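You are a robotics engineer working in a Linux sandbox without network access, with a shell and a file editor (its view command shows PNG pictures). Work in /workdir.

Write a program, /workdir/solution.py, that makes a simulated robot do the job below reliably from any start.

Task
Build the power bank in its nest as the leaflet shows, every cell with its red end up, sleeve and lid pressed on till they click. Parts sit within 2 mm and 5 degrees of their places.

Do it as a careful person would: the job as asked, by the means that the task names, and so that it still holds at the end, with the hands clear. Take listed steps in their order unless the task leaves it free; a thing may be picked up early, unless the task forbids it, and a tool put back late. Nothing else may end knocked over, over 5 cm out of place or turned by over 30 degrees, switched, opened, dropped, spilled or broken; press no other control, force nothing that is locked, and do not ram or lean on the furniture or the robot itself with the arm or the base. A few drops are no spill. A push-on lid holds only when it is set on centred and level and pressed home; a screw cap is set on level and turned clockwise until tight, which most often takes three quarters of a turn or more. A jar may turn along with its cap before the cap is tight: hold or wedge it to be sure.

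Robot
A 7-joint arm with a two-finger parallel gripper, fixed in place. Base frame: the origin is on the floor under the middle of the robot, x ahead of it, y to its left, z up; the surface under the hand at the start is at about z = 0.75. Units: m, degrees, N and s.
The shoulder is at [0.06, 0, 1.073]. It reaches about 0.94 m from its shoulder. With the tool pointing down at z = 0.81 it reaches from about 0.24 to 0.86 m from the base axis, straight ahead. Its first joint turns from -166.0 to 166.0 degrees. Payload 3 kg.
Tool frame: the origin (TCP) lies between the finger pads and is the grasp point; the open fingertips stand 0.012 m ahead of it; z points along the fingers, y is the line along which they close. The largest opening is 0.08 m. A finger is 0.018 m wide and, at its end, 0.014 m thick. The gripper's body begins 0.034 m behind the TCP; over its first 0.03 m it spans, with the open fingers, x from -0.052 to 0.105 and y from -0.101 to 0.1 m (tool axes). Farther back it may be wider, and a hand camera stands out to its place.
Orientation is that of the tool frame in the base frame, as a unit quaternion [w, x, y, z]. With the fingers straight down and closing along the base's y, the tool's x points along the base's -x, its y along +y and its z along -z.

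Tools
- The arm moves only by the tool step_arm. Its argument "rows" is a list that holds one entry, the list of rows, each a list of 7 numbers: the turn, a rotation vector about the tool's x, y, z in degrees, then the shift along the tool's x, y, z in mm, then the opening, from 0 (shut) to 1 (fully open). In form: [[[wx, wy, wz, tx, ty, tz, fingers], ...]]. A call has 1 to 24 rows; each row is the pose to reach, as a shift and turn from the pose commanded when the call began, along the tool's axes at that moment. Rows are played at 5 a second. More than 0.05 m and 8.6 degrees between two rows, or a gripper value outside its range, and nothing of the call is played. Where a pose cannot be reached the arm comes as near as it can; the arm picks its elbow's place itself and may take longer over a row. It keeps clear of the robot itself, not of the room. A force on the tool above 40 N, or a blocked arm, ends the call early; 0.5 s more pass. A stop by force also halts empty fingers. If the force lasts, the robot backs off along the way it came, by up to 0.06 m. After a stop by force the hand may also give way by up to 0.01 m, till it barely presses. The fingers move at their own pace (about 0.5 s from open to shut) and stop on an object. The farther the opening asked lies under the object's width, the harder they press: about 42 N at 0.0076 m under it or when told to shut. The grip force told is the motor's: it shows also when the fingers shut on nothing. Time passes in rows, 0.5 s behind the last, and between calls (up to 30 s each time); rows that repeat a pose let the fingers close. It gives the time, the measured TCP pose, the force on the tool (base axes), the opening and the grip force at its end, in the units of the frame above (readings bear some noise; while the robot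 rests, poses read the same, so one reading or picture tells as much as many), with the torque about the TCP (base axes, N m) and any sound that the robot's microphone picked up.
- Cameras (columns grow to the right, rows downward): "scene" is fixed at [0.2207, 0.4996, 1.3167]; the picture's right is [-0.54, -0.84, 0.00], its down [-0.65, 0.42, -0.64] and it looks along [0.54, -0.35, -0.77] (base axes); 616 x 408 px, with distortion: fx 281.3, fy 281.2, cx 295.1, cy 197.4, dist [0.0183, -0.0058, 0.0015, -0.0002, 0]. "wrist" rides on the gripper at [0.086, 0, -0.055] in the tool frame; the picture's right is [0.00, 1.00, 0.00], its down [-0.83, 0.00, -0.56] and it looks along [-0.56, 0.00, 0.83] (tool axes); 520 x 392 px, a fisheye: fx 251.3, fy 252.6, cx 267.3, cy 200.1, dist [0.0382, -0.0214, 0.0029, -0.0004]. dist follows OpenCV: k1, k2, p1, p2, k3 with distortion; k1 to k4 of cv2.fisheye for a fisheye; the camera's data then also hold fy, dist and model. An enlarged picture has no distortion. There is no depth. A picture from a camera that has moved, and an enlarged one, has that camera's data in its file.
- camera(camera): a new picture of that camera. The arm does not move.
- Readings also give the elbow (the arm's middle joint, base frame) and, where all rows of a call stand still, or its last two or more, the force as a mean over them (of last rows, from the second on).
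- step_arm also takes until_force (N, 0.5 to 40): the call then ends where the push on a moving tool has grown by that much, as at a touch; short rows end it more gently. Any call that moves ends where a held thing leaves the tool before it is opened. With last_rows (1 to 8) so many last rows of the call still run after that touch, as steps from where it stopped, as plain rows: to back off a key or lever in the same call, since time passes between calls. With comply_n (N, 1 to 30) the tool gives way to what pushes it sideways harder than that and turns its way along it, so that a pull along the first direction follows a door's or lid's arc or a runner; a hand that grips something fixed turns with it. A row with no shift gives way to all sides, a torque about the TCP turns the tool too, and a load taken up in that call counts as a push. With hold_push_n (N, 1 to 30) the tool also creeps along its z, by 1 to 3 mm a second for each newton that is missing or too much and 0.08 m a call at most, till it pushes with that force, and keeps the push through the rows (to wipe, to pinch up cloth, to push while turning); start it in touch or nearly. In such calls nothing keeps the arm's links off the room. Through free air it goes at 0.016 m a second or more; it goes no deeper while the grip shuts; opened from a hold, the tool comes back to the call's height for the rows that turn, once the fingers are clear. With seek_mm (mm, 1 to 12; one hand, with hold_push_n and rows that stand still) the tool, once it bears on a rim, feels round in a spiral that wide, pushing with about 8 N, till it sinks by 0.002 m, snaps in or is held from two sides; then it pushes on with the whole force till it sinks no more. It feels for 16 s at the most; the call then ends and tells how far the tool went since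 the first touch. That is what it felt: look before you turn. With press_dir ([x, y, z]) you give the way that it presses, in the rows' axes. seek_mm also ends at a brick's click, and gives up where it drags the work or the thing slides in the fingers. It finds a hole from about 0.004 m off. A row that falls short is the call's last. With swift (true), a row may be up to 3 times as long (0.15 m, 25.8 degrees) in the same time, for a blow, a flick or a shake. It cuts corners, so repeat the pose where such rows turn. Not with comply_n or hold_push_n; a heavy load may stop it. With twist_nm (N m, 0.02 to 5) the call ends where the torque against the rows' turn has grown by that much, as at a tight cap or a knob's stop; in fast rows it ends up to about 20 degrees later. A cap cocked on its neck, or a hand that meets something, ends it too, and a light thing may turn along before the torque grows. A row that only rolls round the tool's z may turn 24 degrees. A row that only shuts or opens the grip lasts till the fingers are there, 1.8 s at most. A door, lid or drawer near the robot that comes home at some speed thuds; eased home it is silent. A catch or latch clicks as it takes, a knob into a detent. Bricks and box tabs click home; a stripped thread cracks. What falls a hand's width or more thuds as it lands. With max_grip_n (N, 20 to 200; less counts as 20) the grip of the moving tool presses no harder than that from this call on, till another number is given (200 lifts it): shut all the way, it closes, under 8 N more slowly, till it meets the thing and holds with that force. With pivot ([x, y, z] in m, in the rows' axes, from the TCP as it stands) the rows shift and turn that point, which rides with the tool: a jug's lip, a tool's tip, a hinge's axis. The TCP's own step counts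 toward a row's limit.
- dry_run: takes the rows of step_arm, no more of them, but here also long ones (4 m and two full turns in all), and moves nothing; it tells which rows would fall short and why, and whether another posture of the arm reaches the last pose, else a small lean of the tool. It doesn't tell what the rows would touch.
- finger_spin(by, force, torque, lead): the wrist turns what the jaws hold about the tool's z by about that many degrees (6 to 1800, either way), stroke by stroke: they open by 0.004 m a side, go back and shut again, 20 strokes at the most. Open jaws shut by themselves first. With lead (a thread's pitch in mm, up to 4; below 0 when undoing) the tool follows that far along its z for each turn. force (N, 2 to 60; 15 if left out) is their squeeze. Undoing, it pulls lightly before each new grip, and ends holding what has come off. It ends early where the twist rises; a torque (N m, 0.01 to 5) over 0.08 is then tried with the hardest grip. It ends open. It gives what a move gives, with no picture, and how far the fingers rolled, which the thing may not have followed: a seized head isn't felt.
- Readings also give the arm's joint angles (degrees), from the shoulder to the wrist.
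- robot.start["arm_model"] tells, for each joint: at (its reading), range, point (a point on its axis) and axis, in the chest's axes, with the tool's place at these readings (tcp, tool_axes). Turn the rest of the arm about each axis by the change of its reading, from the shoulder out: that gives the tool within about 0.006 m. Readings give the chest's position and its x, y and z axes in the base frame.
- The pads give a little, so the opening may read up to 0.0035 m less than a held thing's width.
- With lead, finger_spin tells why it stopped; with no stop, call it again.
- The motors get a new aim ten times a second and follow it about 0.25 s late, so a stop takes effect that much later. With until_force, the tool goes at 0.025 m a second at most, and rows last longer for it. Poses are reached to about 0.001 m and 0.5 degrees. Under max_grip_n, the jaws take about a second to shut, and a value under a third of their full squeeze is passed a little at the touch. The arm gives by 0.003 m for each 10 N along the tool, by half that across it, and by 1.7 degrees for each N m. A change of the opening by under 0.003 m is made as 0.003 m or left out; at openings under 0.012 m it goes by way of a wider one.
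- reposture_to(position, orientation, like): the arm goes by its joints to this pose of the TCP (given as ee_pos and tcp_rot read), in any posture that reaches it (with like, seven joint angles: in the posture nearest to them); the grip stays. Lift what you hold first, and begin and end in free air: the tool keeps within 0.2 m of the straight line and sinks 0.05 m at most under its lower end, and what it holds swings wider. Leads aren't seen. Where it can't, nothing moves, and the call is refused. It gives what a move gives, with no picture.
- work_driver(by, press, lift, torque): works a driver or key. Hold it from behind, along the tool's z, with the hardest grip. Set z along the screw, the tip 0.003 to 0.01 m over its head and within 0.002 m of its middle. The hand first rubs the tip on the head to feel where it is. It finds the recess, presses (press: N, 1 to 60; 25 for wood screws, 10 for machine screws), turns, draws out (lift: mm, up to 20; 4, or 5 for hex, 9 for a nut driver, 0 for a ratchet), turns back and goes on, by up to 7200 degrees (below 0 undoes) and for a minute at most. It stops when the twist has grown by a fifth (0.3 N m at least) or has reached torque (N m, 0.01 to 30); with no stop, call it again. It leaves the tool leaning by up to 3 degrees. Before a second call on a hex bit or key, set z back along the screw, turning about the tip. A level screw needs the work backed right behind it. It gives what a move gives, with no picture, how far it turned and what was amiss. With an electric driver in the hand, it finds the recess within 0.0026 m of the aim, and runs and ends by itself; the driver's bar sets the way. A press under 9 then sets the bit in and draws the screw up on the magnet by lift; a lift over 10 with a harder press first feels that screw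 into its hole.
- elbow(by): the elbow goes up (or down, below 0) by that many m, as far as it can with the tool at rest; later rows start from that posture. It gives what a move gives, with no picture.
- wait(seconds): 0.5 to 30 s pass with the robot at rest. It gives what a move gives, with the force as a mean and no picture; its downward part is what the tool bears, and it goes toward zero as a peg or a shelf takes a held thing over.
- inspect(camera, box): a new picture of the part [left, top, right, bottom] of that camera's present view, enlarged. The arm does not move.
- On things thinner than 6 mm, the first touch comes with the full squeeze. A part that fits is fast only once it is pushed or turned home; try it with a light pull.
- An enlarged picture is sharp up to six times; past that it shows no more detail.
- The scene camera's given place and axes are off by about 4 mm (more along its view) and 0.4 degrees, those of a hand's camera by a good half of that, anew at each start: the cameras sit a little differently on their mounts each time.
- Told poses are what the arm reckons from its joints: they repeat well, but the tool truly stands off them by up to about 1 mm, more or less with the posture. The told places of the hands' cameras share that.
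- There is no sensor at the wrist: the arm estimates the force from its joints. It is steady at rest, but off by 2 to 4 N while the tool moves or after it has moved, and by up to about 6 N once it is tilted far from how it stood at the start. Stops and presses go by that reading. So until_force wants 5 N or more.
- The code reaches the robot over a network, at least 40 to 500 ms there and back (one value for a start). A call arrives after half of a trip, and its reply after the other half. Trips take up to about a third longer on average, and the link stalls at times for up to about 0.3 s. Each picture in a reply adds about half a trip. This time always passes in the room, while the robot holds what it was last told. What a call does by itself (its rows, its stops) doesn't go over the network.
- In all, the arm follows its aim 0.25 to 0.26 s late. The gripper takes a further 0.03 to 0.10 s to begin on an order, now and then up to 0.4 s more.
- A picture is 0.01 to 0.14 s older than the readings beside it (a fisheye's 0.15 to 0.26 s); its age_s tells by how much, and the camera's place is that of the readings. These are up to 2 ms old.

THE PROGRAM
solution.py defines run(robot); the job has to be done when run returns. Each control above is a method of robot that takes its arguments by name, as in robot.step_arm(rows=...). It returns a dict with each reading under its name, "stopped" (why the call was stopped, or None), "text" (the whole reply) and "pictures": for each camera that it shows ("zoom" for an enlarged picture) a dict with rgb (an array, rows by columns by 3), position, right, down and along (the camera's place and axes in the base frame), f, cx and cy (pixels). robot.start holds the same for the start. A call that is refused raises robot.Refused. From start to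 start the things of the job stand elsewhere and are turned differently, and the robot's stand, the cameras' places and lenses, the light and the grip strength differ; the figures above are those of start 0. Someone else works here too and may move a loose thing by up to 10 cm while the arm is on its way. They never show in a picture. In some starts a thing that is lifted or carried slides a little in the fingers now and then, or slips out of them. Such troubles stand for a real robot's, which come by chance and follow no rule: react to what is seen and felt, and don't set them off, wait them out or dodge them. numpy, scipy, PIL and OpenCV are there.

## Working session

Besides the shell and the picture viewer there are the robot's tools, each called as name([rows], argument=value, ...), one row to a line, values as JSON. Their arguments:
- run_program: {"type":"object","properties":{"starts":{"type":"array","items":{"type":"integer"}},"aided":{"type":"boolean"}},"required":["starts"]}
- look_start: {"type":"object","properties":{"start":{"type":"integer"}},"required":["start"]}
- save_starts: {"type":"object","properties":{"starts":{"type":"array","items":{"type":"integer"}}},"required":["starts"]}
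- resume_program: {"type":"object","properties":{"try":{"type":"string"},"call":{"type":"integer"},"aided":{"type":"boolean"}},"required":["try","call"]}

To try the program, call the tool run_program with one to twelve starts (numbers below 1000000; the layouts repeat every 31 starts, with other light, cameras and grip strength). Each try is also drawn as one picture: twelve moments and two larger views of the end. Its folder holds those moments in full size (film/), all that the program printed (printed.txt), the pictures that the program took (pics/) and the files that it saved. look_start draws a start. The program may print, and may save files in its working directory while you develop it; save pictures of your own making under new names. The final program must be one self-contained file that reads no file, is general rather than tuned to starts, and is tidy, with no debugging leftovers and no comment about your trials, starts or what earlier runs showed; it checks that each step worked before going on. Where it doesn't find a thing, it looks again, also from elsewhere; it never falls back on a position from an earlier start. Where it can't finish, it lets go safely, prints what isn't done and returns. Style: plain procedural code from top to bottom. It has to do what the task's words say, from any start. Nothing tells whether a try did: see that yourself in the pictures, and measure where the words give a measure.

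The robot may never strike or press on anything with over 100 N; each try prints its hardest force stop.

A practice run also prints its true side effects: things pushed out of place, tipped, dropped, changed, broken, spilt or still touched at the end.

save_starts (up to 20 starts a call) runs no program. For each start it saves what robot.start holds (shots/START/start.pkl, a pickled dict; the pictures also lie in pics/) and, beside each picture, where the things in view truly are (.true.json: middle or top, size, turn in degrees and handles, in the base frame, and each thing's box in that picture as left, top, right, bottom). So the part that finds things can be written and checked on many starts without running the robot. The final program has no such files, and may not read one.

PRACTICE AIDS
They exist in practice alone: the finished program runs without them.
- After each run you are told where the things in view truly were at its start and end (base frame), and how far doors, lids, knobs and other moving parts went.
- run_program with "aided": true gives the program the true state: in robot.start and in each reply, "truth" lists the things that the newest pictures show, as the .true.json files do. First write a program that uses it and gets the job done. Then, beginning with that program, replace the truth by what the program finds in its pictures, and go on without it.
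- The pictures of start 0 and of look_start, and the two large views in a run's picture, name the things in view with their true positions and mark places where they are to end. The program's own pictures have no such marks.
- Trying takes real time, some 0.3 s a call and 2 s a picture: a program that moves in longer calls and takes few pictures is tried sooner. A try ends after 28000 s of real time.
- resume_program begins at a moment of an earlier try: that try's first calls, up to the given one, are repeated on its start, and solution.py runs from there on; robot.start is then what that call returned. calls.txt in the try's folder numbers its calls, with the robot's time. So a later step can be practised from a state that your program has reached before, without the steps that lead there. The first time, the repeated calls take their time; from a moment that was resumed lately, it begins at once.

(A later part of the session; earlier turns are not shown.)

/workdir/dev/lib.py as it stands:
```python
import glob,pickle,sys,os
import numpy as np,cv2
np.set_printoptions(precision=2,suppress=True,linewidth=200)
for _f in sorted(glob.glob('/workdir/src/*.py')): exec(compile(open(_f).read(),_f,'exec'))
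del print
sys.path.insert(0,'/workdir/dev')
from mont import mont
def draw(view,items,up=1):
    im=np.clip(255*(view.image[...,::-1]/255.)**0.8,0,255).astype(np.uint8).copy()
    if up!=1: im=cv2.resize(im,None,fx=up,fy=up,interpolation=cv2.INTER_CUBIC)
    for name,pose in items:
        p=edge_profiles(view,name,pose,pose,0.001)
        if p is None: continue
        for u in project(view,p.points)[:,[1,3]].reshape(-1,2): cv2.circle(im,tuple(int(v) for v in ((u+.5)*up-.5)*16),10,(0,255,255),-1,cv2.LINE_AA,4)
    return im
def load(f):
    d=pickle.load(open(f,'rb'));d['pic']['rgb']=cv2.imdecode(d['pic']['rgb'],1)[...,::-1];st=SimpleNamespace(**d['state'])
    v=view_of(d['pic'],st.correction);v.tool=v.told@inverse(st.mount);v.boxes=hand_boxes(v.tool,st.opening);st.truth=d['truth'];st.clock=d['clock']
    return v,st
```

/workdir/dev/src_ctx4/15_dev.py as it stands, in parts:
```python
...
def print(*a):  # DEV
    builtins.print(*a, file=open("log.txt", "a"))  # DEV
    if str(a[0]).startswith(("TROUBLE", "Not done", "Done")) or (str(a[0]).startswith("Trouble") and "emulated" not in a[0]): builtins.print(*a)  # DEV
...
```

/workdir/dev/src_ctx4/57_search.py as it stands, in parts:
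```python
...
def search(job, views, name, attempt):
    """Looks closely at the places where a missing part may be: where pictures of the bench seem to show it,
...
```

View /workdir/pics/a.png

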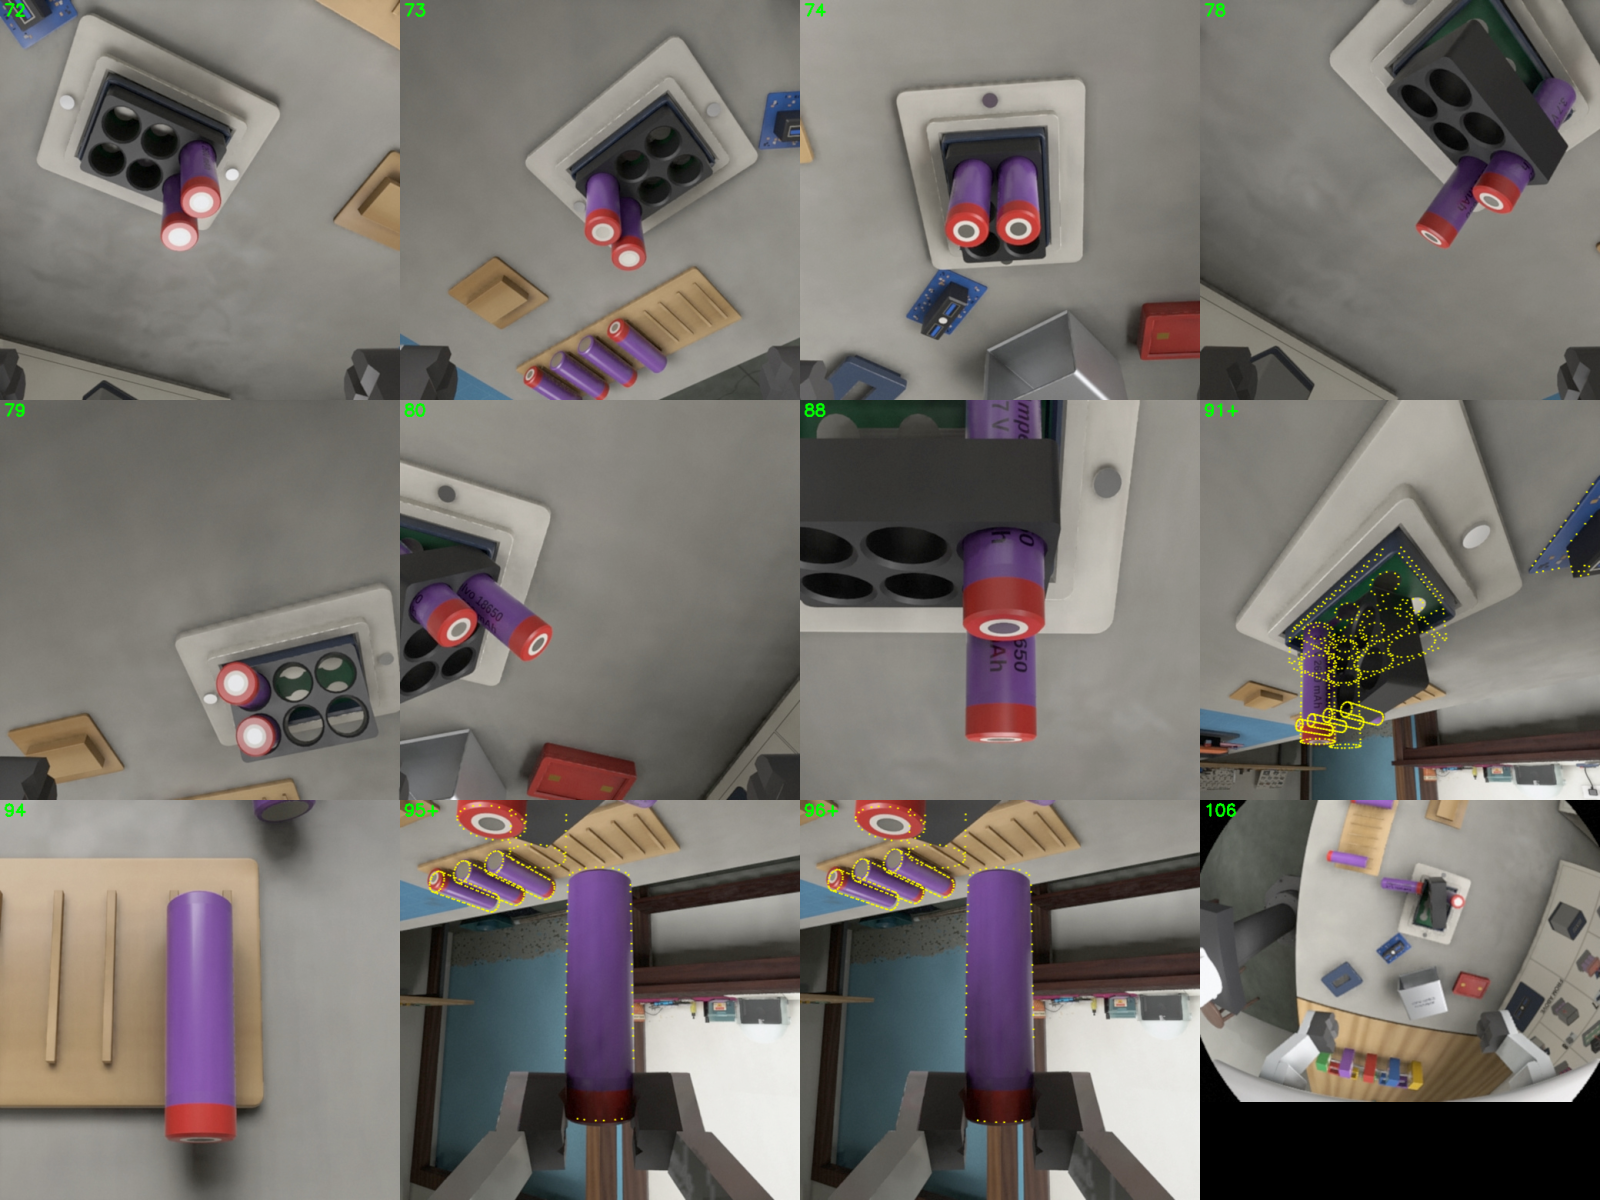

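```bash
cd /workdir; for r in runs/010* runs/012*; do echo "== $r"; grep -E "TROUBLE|Trouble|^found (cell)" $r/log.txt | grep -v "emulated" | grep -i cell | cut -c1-150 | uniq | head -24; done
```

```text
== runs/010_start65
Trouble: the cell can't be made out in the hand.
Trouble: the cell slipped out of the fingers.
== runs/010_start69
Trouble: the cell is not to be seen in the nest.
== runs/010_start87
== runs/010_start90
Trouble: the cell slipped out of the fingers.
== runs/012_start100
TROUBLE (stress) cell [-130.   69.   44.] z [-0.9 -0.5 -0.1] 269.4
found cell [0.073 0.485 0.763] [-0.721 -0.693 -0.013]
TROUBLE (stress) cell [ 11. -23.  28.] z [-0.  0.  1.] 353.0
found cell [0.257 0.557 0.786] [-0.011  0.011  1.   ]
TROUBLE (nudge) cell
TROUBLE (stress) cell [-57. -14.  50.] z [-0.8  0.5  0.3] 553.5
found cell [0.205 0.482 0.759] [-0.026 -1.     0.009]
TROUBLE (stress) cell [-106.   49.   65.] z [0. 0. 1.] 660.8
found cell [0.092 0.62  0.76 ] [-0.708  0.706  0.004]
== runs/012_start103
== runs/012_start118
TROUBLE (stress) cell [ 45. 242.  39.] z [-0.9 -0.4 -0. ] 375.8
found cell [0.65  0.317 0.759] [-0.4   -0.917  0.   ]
TROUBLE (stress) cell [-114.   73.   43.] z [-1. -0. -0.] 535.5
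found cell [0.659 0.079 0.763] [-0.708 -0.706 -0.   ]
TROUBLE (stress) cell [-120.  125.   66.] z [ 0.  -0.7  0.7] 718.6
found cell [0.747 0.245 0.76 ] [-0.904  0.426 -0.008]
TROUBLE (stress) cell [-124.  108.   62.] z [ 0.1 -0.4  0.9] 840.0
found cell [0.696 0.062 0.764] [ 0.418 -0.897 -0.142]
== runs/012_start121
TROUBLE (stress) cell [-107.    7.  128.] z [-1.   0.2  0.1] 310.6
found cell [0.573 0.167 0.76 ] [-0.987 -0.16  -0.007]
TROUBLE (stress) cell [-110.  -63.   10.] z [-1.  -0.2 -0. ] 375.2
found cell [0.573 0.168 0.76 ] [-0.988 -0.155  0.008]
TROUBLE (stress) cell [-115.   -7.   41.] z [-1.  -0.1  0. ] 445.4
found cell [0.557 0.249 0.76 ] [-1.    -0.015  0.003]
TROUBLE (stress) cell [-14.  23.  44.] z [-0. -0.  1.] 554.9
found cell [0.79  0.255 0.763] [ 0.985  0.137 -0.106]
TROUBLE (nudge) cell
== runs/012_start123
TROUBLE (stress) cell [-138.   37.   53.] z [-0. -0.  1.] 367.3
found cell [0.623 0.33  0.758] [0.191 0.981 0.007]
Trouble: the cell is not where it was.
found cell [0.623 0.33  0.758] [0.192 0.981 0.007]
Trouble: the cell is not where it was.
found cell [0.623 0.33  0.758] [0.19  0.982 0.013]
Trouble: the cell is not where it was.
found cell [0.623 0.33  0.759] [0.19  0.982 0.013]
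Trouble: the cell is not where it was.
found cell [0.623 0.33  0.759] [0.192 0.981 0.008]
Trouble: the cell is not where it was.
found cell [0.623 0.33  0.759] [0.191 0.982 0.002]
Trouble: the cell is not where it was.
== runs/012_start94
TROUBLE (stress) cell [-122.   74.   43.] z [-1.  0. -0.] 312.9
found cell [0.561 0.375 0.763] [-1.    -0.002 -0.013]
TROUBLE (stress) cell [-121.   90.   34.] z [-1.  0. -0.] 375.6
found cell [0.563 0.375 0.763] [-1.    -0.006 -0.007]
TROUBLE (stress) cell [-72. -92. 123.] z [-0.7  0.6  0.4] 556.8
found cell [0.56  0.228 0.76 ] [ 0.573  0.819 -0.014]
TROUBLE (stress) cell [-174.  -84.   76.] z [ 0.6  0.8 -0. ] 621.6
found cell [0.56  0.228 0.759] [ 0.569  0.822 -0.007]
Trouble: the cell slipped out of the fingers.
found cell [0.555 0.428 0.763] [-1.     0.    -0.012]
Trouble: the cell slipped out of the fingers.
Trouble: no cell is to be seen.
== runs/012_start96
TROUBLE (stress) cell [-56.  36.  44.] z [-0. -0.  1.] 364.6
found cell [0.557 0.39  0.763] [-1.     0.004 -0.002]
TROUBLE (stress) cell [-112.   73.   42.] z [-1. -0. -0.] 518.6
found cell [0.516 0.424 0.763] [-1.     0.    -0.005]
TROUBLE (stress) cell [-121.   78.   43.] z [-1.  0.  0.] 586.6
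found cell [0.479 0.178 0.759] [-0.995  0.098 -0.011]
TROUBLE (stress) cell [ 9. 24. 88.] z [ 0. -0.  1.] 698.0
found cell [0.677 0.357 0.793] [ 0.001  0.003 -1.   ]
Trouble: the cell could not be taken where it lay.
found cell [0.686 0.354 0.784] [0.858 0.132 0.496]
Trouble: the cell is not where it was.
found cell [0.695 0.357 0.788] [0.767 0.001 0.642]
Trouble: the cell does not go in.
== runs/012_start98
TROUBLE (stress) cell [-150.    1.   51.] z [-0.  1. -0.] 349.8
found cell [0.62  0.241 0.763] [-0.239  0.965  0.104]
TROUBLE (stress) cell [-72. -63. 121.] z [-0.8  0.5  0.2] 453.8
found cell [0.658 0.196 0.759] [-0.829  0.559  0.007]
Trouble: the fingers met something on the way to the cell.
found cell [0.658 0.196 0.759] [-0.829  0.559 -0.008]
Trouble: the fingers met something on the way to the cell.
found cell [0.658 0.196 0.759] [-0.829  0.559 -0.005]
Trouble: the fingers met something on the way to the cell.
found cell [0.658 0.196 0.759] [-0.829  0.559  0.003]
Trouble: the fingers met something on the way to the cell.
found cell [0.658 0.196 0.759] [-0.829  0.559 -0.006]
Trouble: the fingers met something on the way to the cell.
```

```bash
cd /workdir; grep -n -B8 -A6 "left the tool" runs/012_start94/moves.txt | cut -c1-230 | tail -60; grep -c . runs/012_start94/moves.txt; grep -l "left the tool" runs/*/moves.txt
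```

```text
303-789.0 move [0.5586, 0.427, 0.8184] err [-0.6 -0.5 -0.4] F [-0.6, -0.7, 0.5] open 0.0703 q [ 39  38   2 102  -2  40 -48]  
304-791.0 move [0.5588, 0.4272, 0.8185] err [-0.4 -0.3 -0.3] F [-0.5, -1.0, 1.1] open 0.0272 q [ 39  38   2 102  -2  40 -48]  
305-794.4 swing [0.4858, 0.4273, 0.8084] err [-0.  -0.1  0. ] F [0.5, -1.0, -0.7] open 0.0272 q [ 48  32   0 120 -98  32 -42]  
306-797.3 move [0.5046, 0.4267, 0.7895] err [-0.5 -0.3  0.2] F [-0.2, -2.0, 0.0] open 0.0272 q [  47   36    0  116 -100   32  -41]  
307-798.4 move [0.5073, 0.427, 0.7864] err [-0.6  0.  -0. ] F [-0.2, -2.3, -0.3] open 0.0272 q [  47   36    0  116 -101   31  -41]  
308-801.3 move [0.5246, 0.4273, 0.7696] err [-0.3  0.2  0.1] F [1.3, -1.1, 0.3] open 0.0272 q [  46   40   -1  112 -102   30  -40]  
309-802.4 move [0.5245, 0.4273, 0.7696] err [-0.4  0.2  0.1] F [1.2, -1.1, 0.3] open 0.0272 q [  46   40   -1  112 -102   31  -40]  
310-803.9 move [0.5245, 0.4275, 0.7696] err [-0.4  0.4  0.1] F [1.3, -0.6, 0.2] open 0.0171 q [  46   40   -1  112 -102   30  -40]  
311:805.9 move [0.5243, 0.427, 0.7994] err [-0.6 -0.1 -0.1] F [1.5, -1.6, -1.8] open 0.0 q [ 46  36  -1 114 -99  30 -44] stopped in row 6: the held thing left the tool; the commanded pose is  
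312-809.2 move [0.5242, 0.4271, 0.9908] err [-0.1  0.1  0.5] F [0.5, -0.5, -0.9] open 0.0 q [ 42  12   4 122 -74  32 -74]  
313-810.9 move [0.5243, 0.4273, 0.9908] err [0.  0.3 0.5] F [0.6, -0.4, -1.0] open 0.0798 q [ 42  12   4 122 -74  32 -74]  
314-815.8 swing [0.6758, 0.2561, 1.0095] err [-0.2  0.2 -0.2] F [1.1, 1.5, -1.6] open 0.0798 q [22 23 -2 96 12 60 89]  
315-820.0 swing [0.6083, 0.2826, 1.0467] err [-0.5  0.2  0.5] F [2.7, -0.9, 0.0] open 0.0798 q [25 19  2 95  1 76 11]  
316-824.0 swing [0.6882, 0.3635, 1.0094] err [-0.3  0.4 -0.3] F [0.3, -1.0, 0.9] open 0.0798 q [ 31  41   2  67 -10  79 -50]  
317-830.2 swing [0.5387, 0.3984, 0.8827] err [-0.7 -0.   0.6] F [1.7, -0.3, -1.1] open 0.0798 q [ 38  27   1 111  -1  42 -20]  
--
398-1021.2 swing [0.4858, 0.4953, 0.8086] err [ 0.  -0.1  0.2] F [2.2, -1.4, -2.0] open 0.028 q [ 53  37   0 110 -87  35 -50]  
399-1024.2 move [0.5053, 0.4952, 0.7894] err [-0.1  0.1  0.1] F [0.3, -0.1, -1.2] open 0.028 q [ 52  41  -1 106 -88  33 -50]  
400-1025.3 move [0.5086, 0.4945, 0.7866] err [ 0.4 -0.6  0.1] F [0.6, -1.0, -2.1] open 0.028 q [ 52  42  -1 106 -89  33 -50]  
401-1028.2 move [0.5253, 0.4948, 0.7692] err [ 0.1 -0.3 -0.3] F [-0.3, -3.0, -0.7] open 0.028 q [ 51  45  -1 102 -90  32 -50]  
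402-1029.3 move [0.5252, 0.4949, 0.7693] err [ 0.  -0.2 -0.2] F [-0.3, -3.2, -0.6] open 0.028 q [ 51  45  -1 102 -90  32 -50]  
403-1030.8 move [0.5252, 0.4949, 0.7692] err [ 0.  -0.2 -0.3] F [-0.6, -2.8, -0.8] open 0.0171 q [ 51  45  -1 102 -90  32 -50]  
404-1032.7 move [0.5248, 0.4949, 0.7992] err [-0.4 -0.2 -0.3] F [1.9, -0.8, -1.2] open 0.0171 q [ 50  42  -1 104 -88  32 -53]  
405-1035.8 move [0.5252, 0.4949, 0.8885] err [ 0.  -0.2 -1. ] F [0.6, -1.5, -1.4] open 0.0171 q [ 49  30   2 109 -79  34 -63]  
406:1038.6 swing [0.5755, 0.3962, 0.8533] err [ -4.4 -41.4 -36.2] F [4.9, -1.7, -2.9] open 0.0 q [  30   34    8  104   -5   43 -104] the held thing left the tool; the commanded pose is now the measured o 
407-1041.3 move [0.5734, 0.3982, 0.9906] err [-2.1  2.   0.3] F [1.4, -1.9, -1.8] open 0.0 q [  28   22   11  100   -3   58 -105]  {'heard': 'thud, thud, thud, thud'}
408-1043.0 move [0.5736, 0.3982, 0.9908] err [-1.9  2.   0.5] F [1.5, -1.9, -1.5] open 0.0795 q [  28   22   11  100   -3   58 -105]  
409-1048.6 swing [0.676, 0.2559, 1.0098] err [-0.   0.   0.1] F [1.3, -0.1, -0.2] open 0.0795 q [22 23 -2 96 12 61 89]  
410-1053.0 swing [0.609, 0.2823, 1.0464] err [ 0.2 -0.1  0.2] F [-0.2, 0.5, 0.4] open 0.0795 q [26 19  1 95  2 76 11]  
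411-1056.9 swing [0.6884, 0.3627, 1.01] err [-0.1 -0.4  0.3] F [0.7, -1.6, -1.5] open 0.0795 q [ 32  41   1  67  -9  79 -51]  
412-1063.1 swing [0.573, 0.3583, 0.9034] err [-0.1  0.1 -0. ] F [1.3, 2.2, 1.4] open 0.0795 q [ 34  25   1 110   0  45 -20]  
476
runs/010_start65/moves.txt
runs/010_start90/moves.txt
runs/012_start123/moves.txt
runs/012_start94/moves.txt
```

```bash
cd /workdir; cat > dev/t22.py <<'E'
import re,glob,numpy as np
rows=[]
for f in glob.glob('/workdir/runs/012_start*/moves.txt'):
    prev=None
    for l in open(f):
        t=float(l.split()[0]);q=np.array(re.search(r'q \[(.*?)\]',l).group(1).split(),float);p=np.array(eval(re.search(r'(\[.*?\])',l).group(1)))
        if prev and ' swing ' in l: rows.append((np.abs(q-prev[1]).max(),np.linalg.norm(p-prev[2]),t-prev[0]))
        prev=(t,q,p)
r=np.array(rows)
for a,b in ((0,3),(3,6),(6,10),(10,15),(15,20),(20,30),(30,50),(50,80),(80,120),(120,200),(200,400)):
    m=r[(r[:,0]>=a)&(r[:,0]<b)]
    if len(m): print(a,b,len(m),np.percentile(m[:,2],[0,10,50]).round(1),m[:,1].mean().round(2))
E
python3 dev/t22.py; grep -m3 -n reposture runs/012_start94/calls.txt; head -12 runs/012_start94/calls.txt | cut -c1-200; cat dev/t13.py
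```

```text
0 3 6 [1. 1. 1.] 0.01
3 6 9 [1.1 1.1 1.1] 0.02
6 10 23 [1.  1.1 2.8] 0.06
10 15 16 [1.2 1.3 2.3] 0.06
15 20 12 [1.4 1.5 1.7] 0.1
20 30 40 [1.5 1.5 1.9] 0.16
30 50 101 [1.6 1.9 2.4] 0.16
50 80 236 [2.2 2.6 4.3] 0.13
80 120 193 [2.9 3.2 4.8] 0.1
120 200 160 [3.9 4.3 4.8] 0.1
200 400 97 [5.9 6.4 8.2] 0.08
2:2 5.8 s reposture_to
5:5 10.9 s reposture_to
8:8 14.8 s reposture_to
1 2.8 s step_arm
2 5.8 s reposture_to
3 7.0 s wait
4 7.2 s camera
5 10.9 s reposture_to
6 12.1 s wait
7 12.3 s camera
8 14.8 s reposture_to
9 16.0 s wait
10 16.1 s camera
11 31.9 s reposture_to
12 33.1 s wait
import mock,sys
from mock import *
np.set_printoptions(precision=2,suppress=True,linewidth=200)
def sw(job,goal,joints):
    if job.held and job.held.name=="cell" and job.held.width<.03:
        q=np.linspace(job.joints,joints,7);tcp,R,_,_=arm_frames(job,q)
        b=apply(inverse(job.bench),tcp)
        print(len(job.built),job.joints.round().astype(int),joints.round().astype(int),'x',(b[::2,0]*100).round(),'y',(b[::2,1]*100).round(),'z',(b[:,2]*100).round(),'lean',np.degrees(np.arccos(np.clip(-R[:,2,2],-1,1))).round())
    m_swing(job,goal,joints)
G['swing']=sw
job=setup(int(sys.argv[1]))
for n in STEPS[:6]: build_next(job)
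```

```bash
cd /workdir/dev; for f in t18.py t19.py t20.py t21.py t16.py; do echo "## $f"; cat $f; done
```

```text
## t18.py
# runs take_stock with canned pictures, to shake out slips of the pen
from lib import *
import itertools
run='/workdir/runs/010_start65'
job=SimpleNamespace(**pickle.load(open(run+'/c1288.7.pkl','rb')));job.last_seen={};job.reply={'clock':0}
vs=itertools.cycle((110,111,112))
def look(job,p=None): job.count+=1;return load(f'{run}/v{next(vs)}.pkl')[0]
def go_if_able(job,t): return True
def set_fingers(*a): pass
def keep_study(*a): pass
import lib
for k in ("look","go_if_able","set_fingers","keep_study"): setattr(lib,k,globals()[k])
job.loose=[];job.last_seen['lid']=part_of('lid',job.bench@shift(0,-.07,.1)@turn('z',90))
take_stock(job,0);print(job.loose)
job.built=job.built[:-1];job.loose=[];job.last_seen={};take_stock(job,1);print([(p.name,middle_of(p)) for p in job.loose],job.unsettled is not None)
## t19.py
from lib import *
import lib,re
lib.compare=lambda j:None
for run in ('010_start65','010_start69','010_start87','010_start90'):
    R=f'/workdir/runs/{run}';L=open(R+'/log.txt').read();out=''
    for name in ('plate','spacer','cell','cap','board','lid'):
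        m=re.search(r'view (\d+) t=\S+\n  fit '+name+' ',L);n=int(m.group(1))
        v,st=load(f'{R}/v{n:03d}.pkl');st2=load(f'{R}/v{n+1:03d}.pkl')[1];job=SimpleNamespace(bench=st.bench)
        pose=fit_part([v],name,min((p for p in st.loose if p.name==name),key=lambda p:distance(p.pose,v.tool)).pose,[10,10,.5,0,0,8])[0]
        out+=f' {name} {colour_matches([with_white(job,v)],name,pose)[0]:.2f}'
    m=re.findall(r'view (\d+) t=\S+\n  fit arm error.*\n  fit seated sleeve',L)
    for n in m[-1:]:
        v,st=load(f'{R}/v{int(n):03d}.pkl');out+=f' nolid {colour_matches([with_white(st,v)],"lid",raised(st.nest,.0855))[0]:.2f}'
    print(run,out)
    vs=[load(f'{R}/v00{n}.pkl') for n in (1,2,3)];job=load(f'{R}/v004.pkl')[1];old=job.loose
    survey(job,[with_white(job,v) for v,_ in vs])
    print('   max diff',max(min(np.linalg.norm(middle_of(o)-middle_of(p)) for o in old if o.name==p.name) for p in job.loose))
## t20.py
from lib import *
import lib
lib.compare=lambda j:None
for R in sorted(glob.glob('/workdir/runs/011*')):
    vs=[load(f'{R}/v00{n}.pkl') for n in (1,2,3)];job=vs[0][1];views=[with_white(job,v) for v,_ in vs]
    places=rectangles_in(job,views,"nest",np.array([75,53,17])*MM,((-.05,.05),(-.05,.05)),3)
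    ns=[weighed(views,'nest',p,[4,4,1,0,0,4]) for p in places]
    print(R[-8:],[(round(float(n.score),2),round(float(max(colour_matches(views,'nest',n.pose))),2),n.pose[:2,3].round(3).tolist()) for n in ns])
## t21.py
from lib import *
import lib
for R in sorted(glob.glob('/workdir/runs/011*')):
    vs=[load(f'{R}/v00{n}.pkl') for n in (1,2,3)];job=vs[0][1];views=[with_white(job,v) for v,_ in vs]
    job.seen=[t for _,s in vs for t in s.truth]
    places=rectangles_in(job,views,"nest",np.array([75,53,17])*MM,((-.05,.05),(-.05,.05)),3)
    n=max((weighed(views,'nest',p,[4,4,1,0,0,4]) for p in places),key=lambda n:n.score-distance(n.pose,job.bench)/.2)
    flip=0 if n.pose[:3,0]@job.nest[:3,0]>0 else 180
    job.nest=shift(*n.pose[:2,3],.75)@turn('z',heading(n.pose[:3,0])+flip);job.bench=job.nest@turn('z',-90)
    print(R[-8:]);survey(job,views)
## t16.py
# planner on awkward poses, and search with canned views
import mock,sys,time
from mock import *
np.set_printoptions(precision=3,suppress=True,linewidth=200)
def scene(s,n):
    job=setup(s)
    for name in STEPS[:n]:
        job.built.append(part_of(name,seat_of(job,name)));job.loose.remove(next(p for p in job.loose if p.name==name))
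    return job
def flat(name,pose):
    m=middle_of(part_of(name,pose));a=turn('z',heading(pose[:3,0] if is_upright(pose) else pose[:3,2]))@attitude_of(pose)
    return shift(*m[:2])@resting_pose(name,a)
def case(s,n,label,pose):
    job=scene(s,n);name=STEPS[n];part=next(p for p in job.loose if p.name==name);part.pose=canonical(name,job.bench@pose);part.moves=int(name=='cell');t=time.time()
    for _ in range(3):
        try: build_next(job);break
        except Trouble as e:
            job.log.append(f'T({e})'[:24]);job.loose.append(part);part.pose=canonical(name,job.bench@flat(name,inverse(job.bench)@part.pose));job.log.append(str(apply(inverse(job.bench),middle_of(part))));get_free(job)
    print(s,label,f'{time.time()-t:.0f}s',' '.join(job.log),flush=True)
dr=G['drag']
def m_drag(job,part): job.log.append('DRAG' if drag_for(job,part) else 'NODRAG');dr(job,part)
G['drag']=m_drag
for s in map(int,sys.argv[1:]):
    if 0: case(s,0,'plate on bench',shift(-.03,.1,0)@turn('z',80))
    if 0: case(s,0,'plate on frame',shift(0,.07,.006)@turn('x',-9)@turn('z',90))
    if 0: case(s,4,'cell standing',shift(-.08,.09,0))
    if 0: case(s,4,'cell standing head',shift(-.08,.09,.065)@turn('y',180))
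    if 0: case(s,4,'cell at nest',shift(-.03,.07,.0092)@turn('y',90))
    case(s,4,'cell far side',shift(.058,-.03,.0092)@turn('x',-90))
    if 0: case(s,4,'cell leaning',shift(-.0,.075,.009)@turn('x',62))
    if 0: case(s,4,'cell on spacer',shift(-.035,.012,.0401)@turn('y',90))
    if 0: case(s,4,'cell on cells',shift(-.17,.16,.0315)@turn('z',30)@turn('y',90))
    case(s,11,'lid at nest',shift(0,-.078,.006)@turn('x',10)@turn('z',90))
    case(s,11,'lid at nest far',shift(.06,0,.006)@turn('y',12)@turn('z',70))
    if 0: case(s,10,'sleeve on head',shift(-.05,-.12,.072)@turn('y',180))
    if 0: case(s,10,'sleeve on side',shift(-.05,-.12,.0375)@turn('y',90))
    case(s,5,'cell far radial',shift(.04,0,.021)@turn('z',20)@turn('y',100))
    case(s,5,'cell far diag',shift(.06,-.02,.0092)@turn('z',50)@turn('y',90))
    case(s,9,'board far',shift(.062,0.01,.003)@turn('y',10)@turn('z',60))
```

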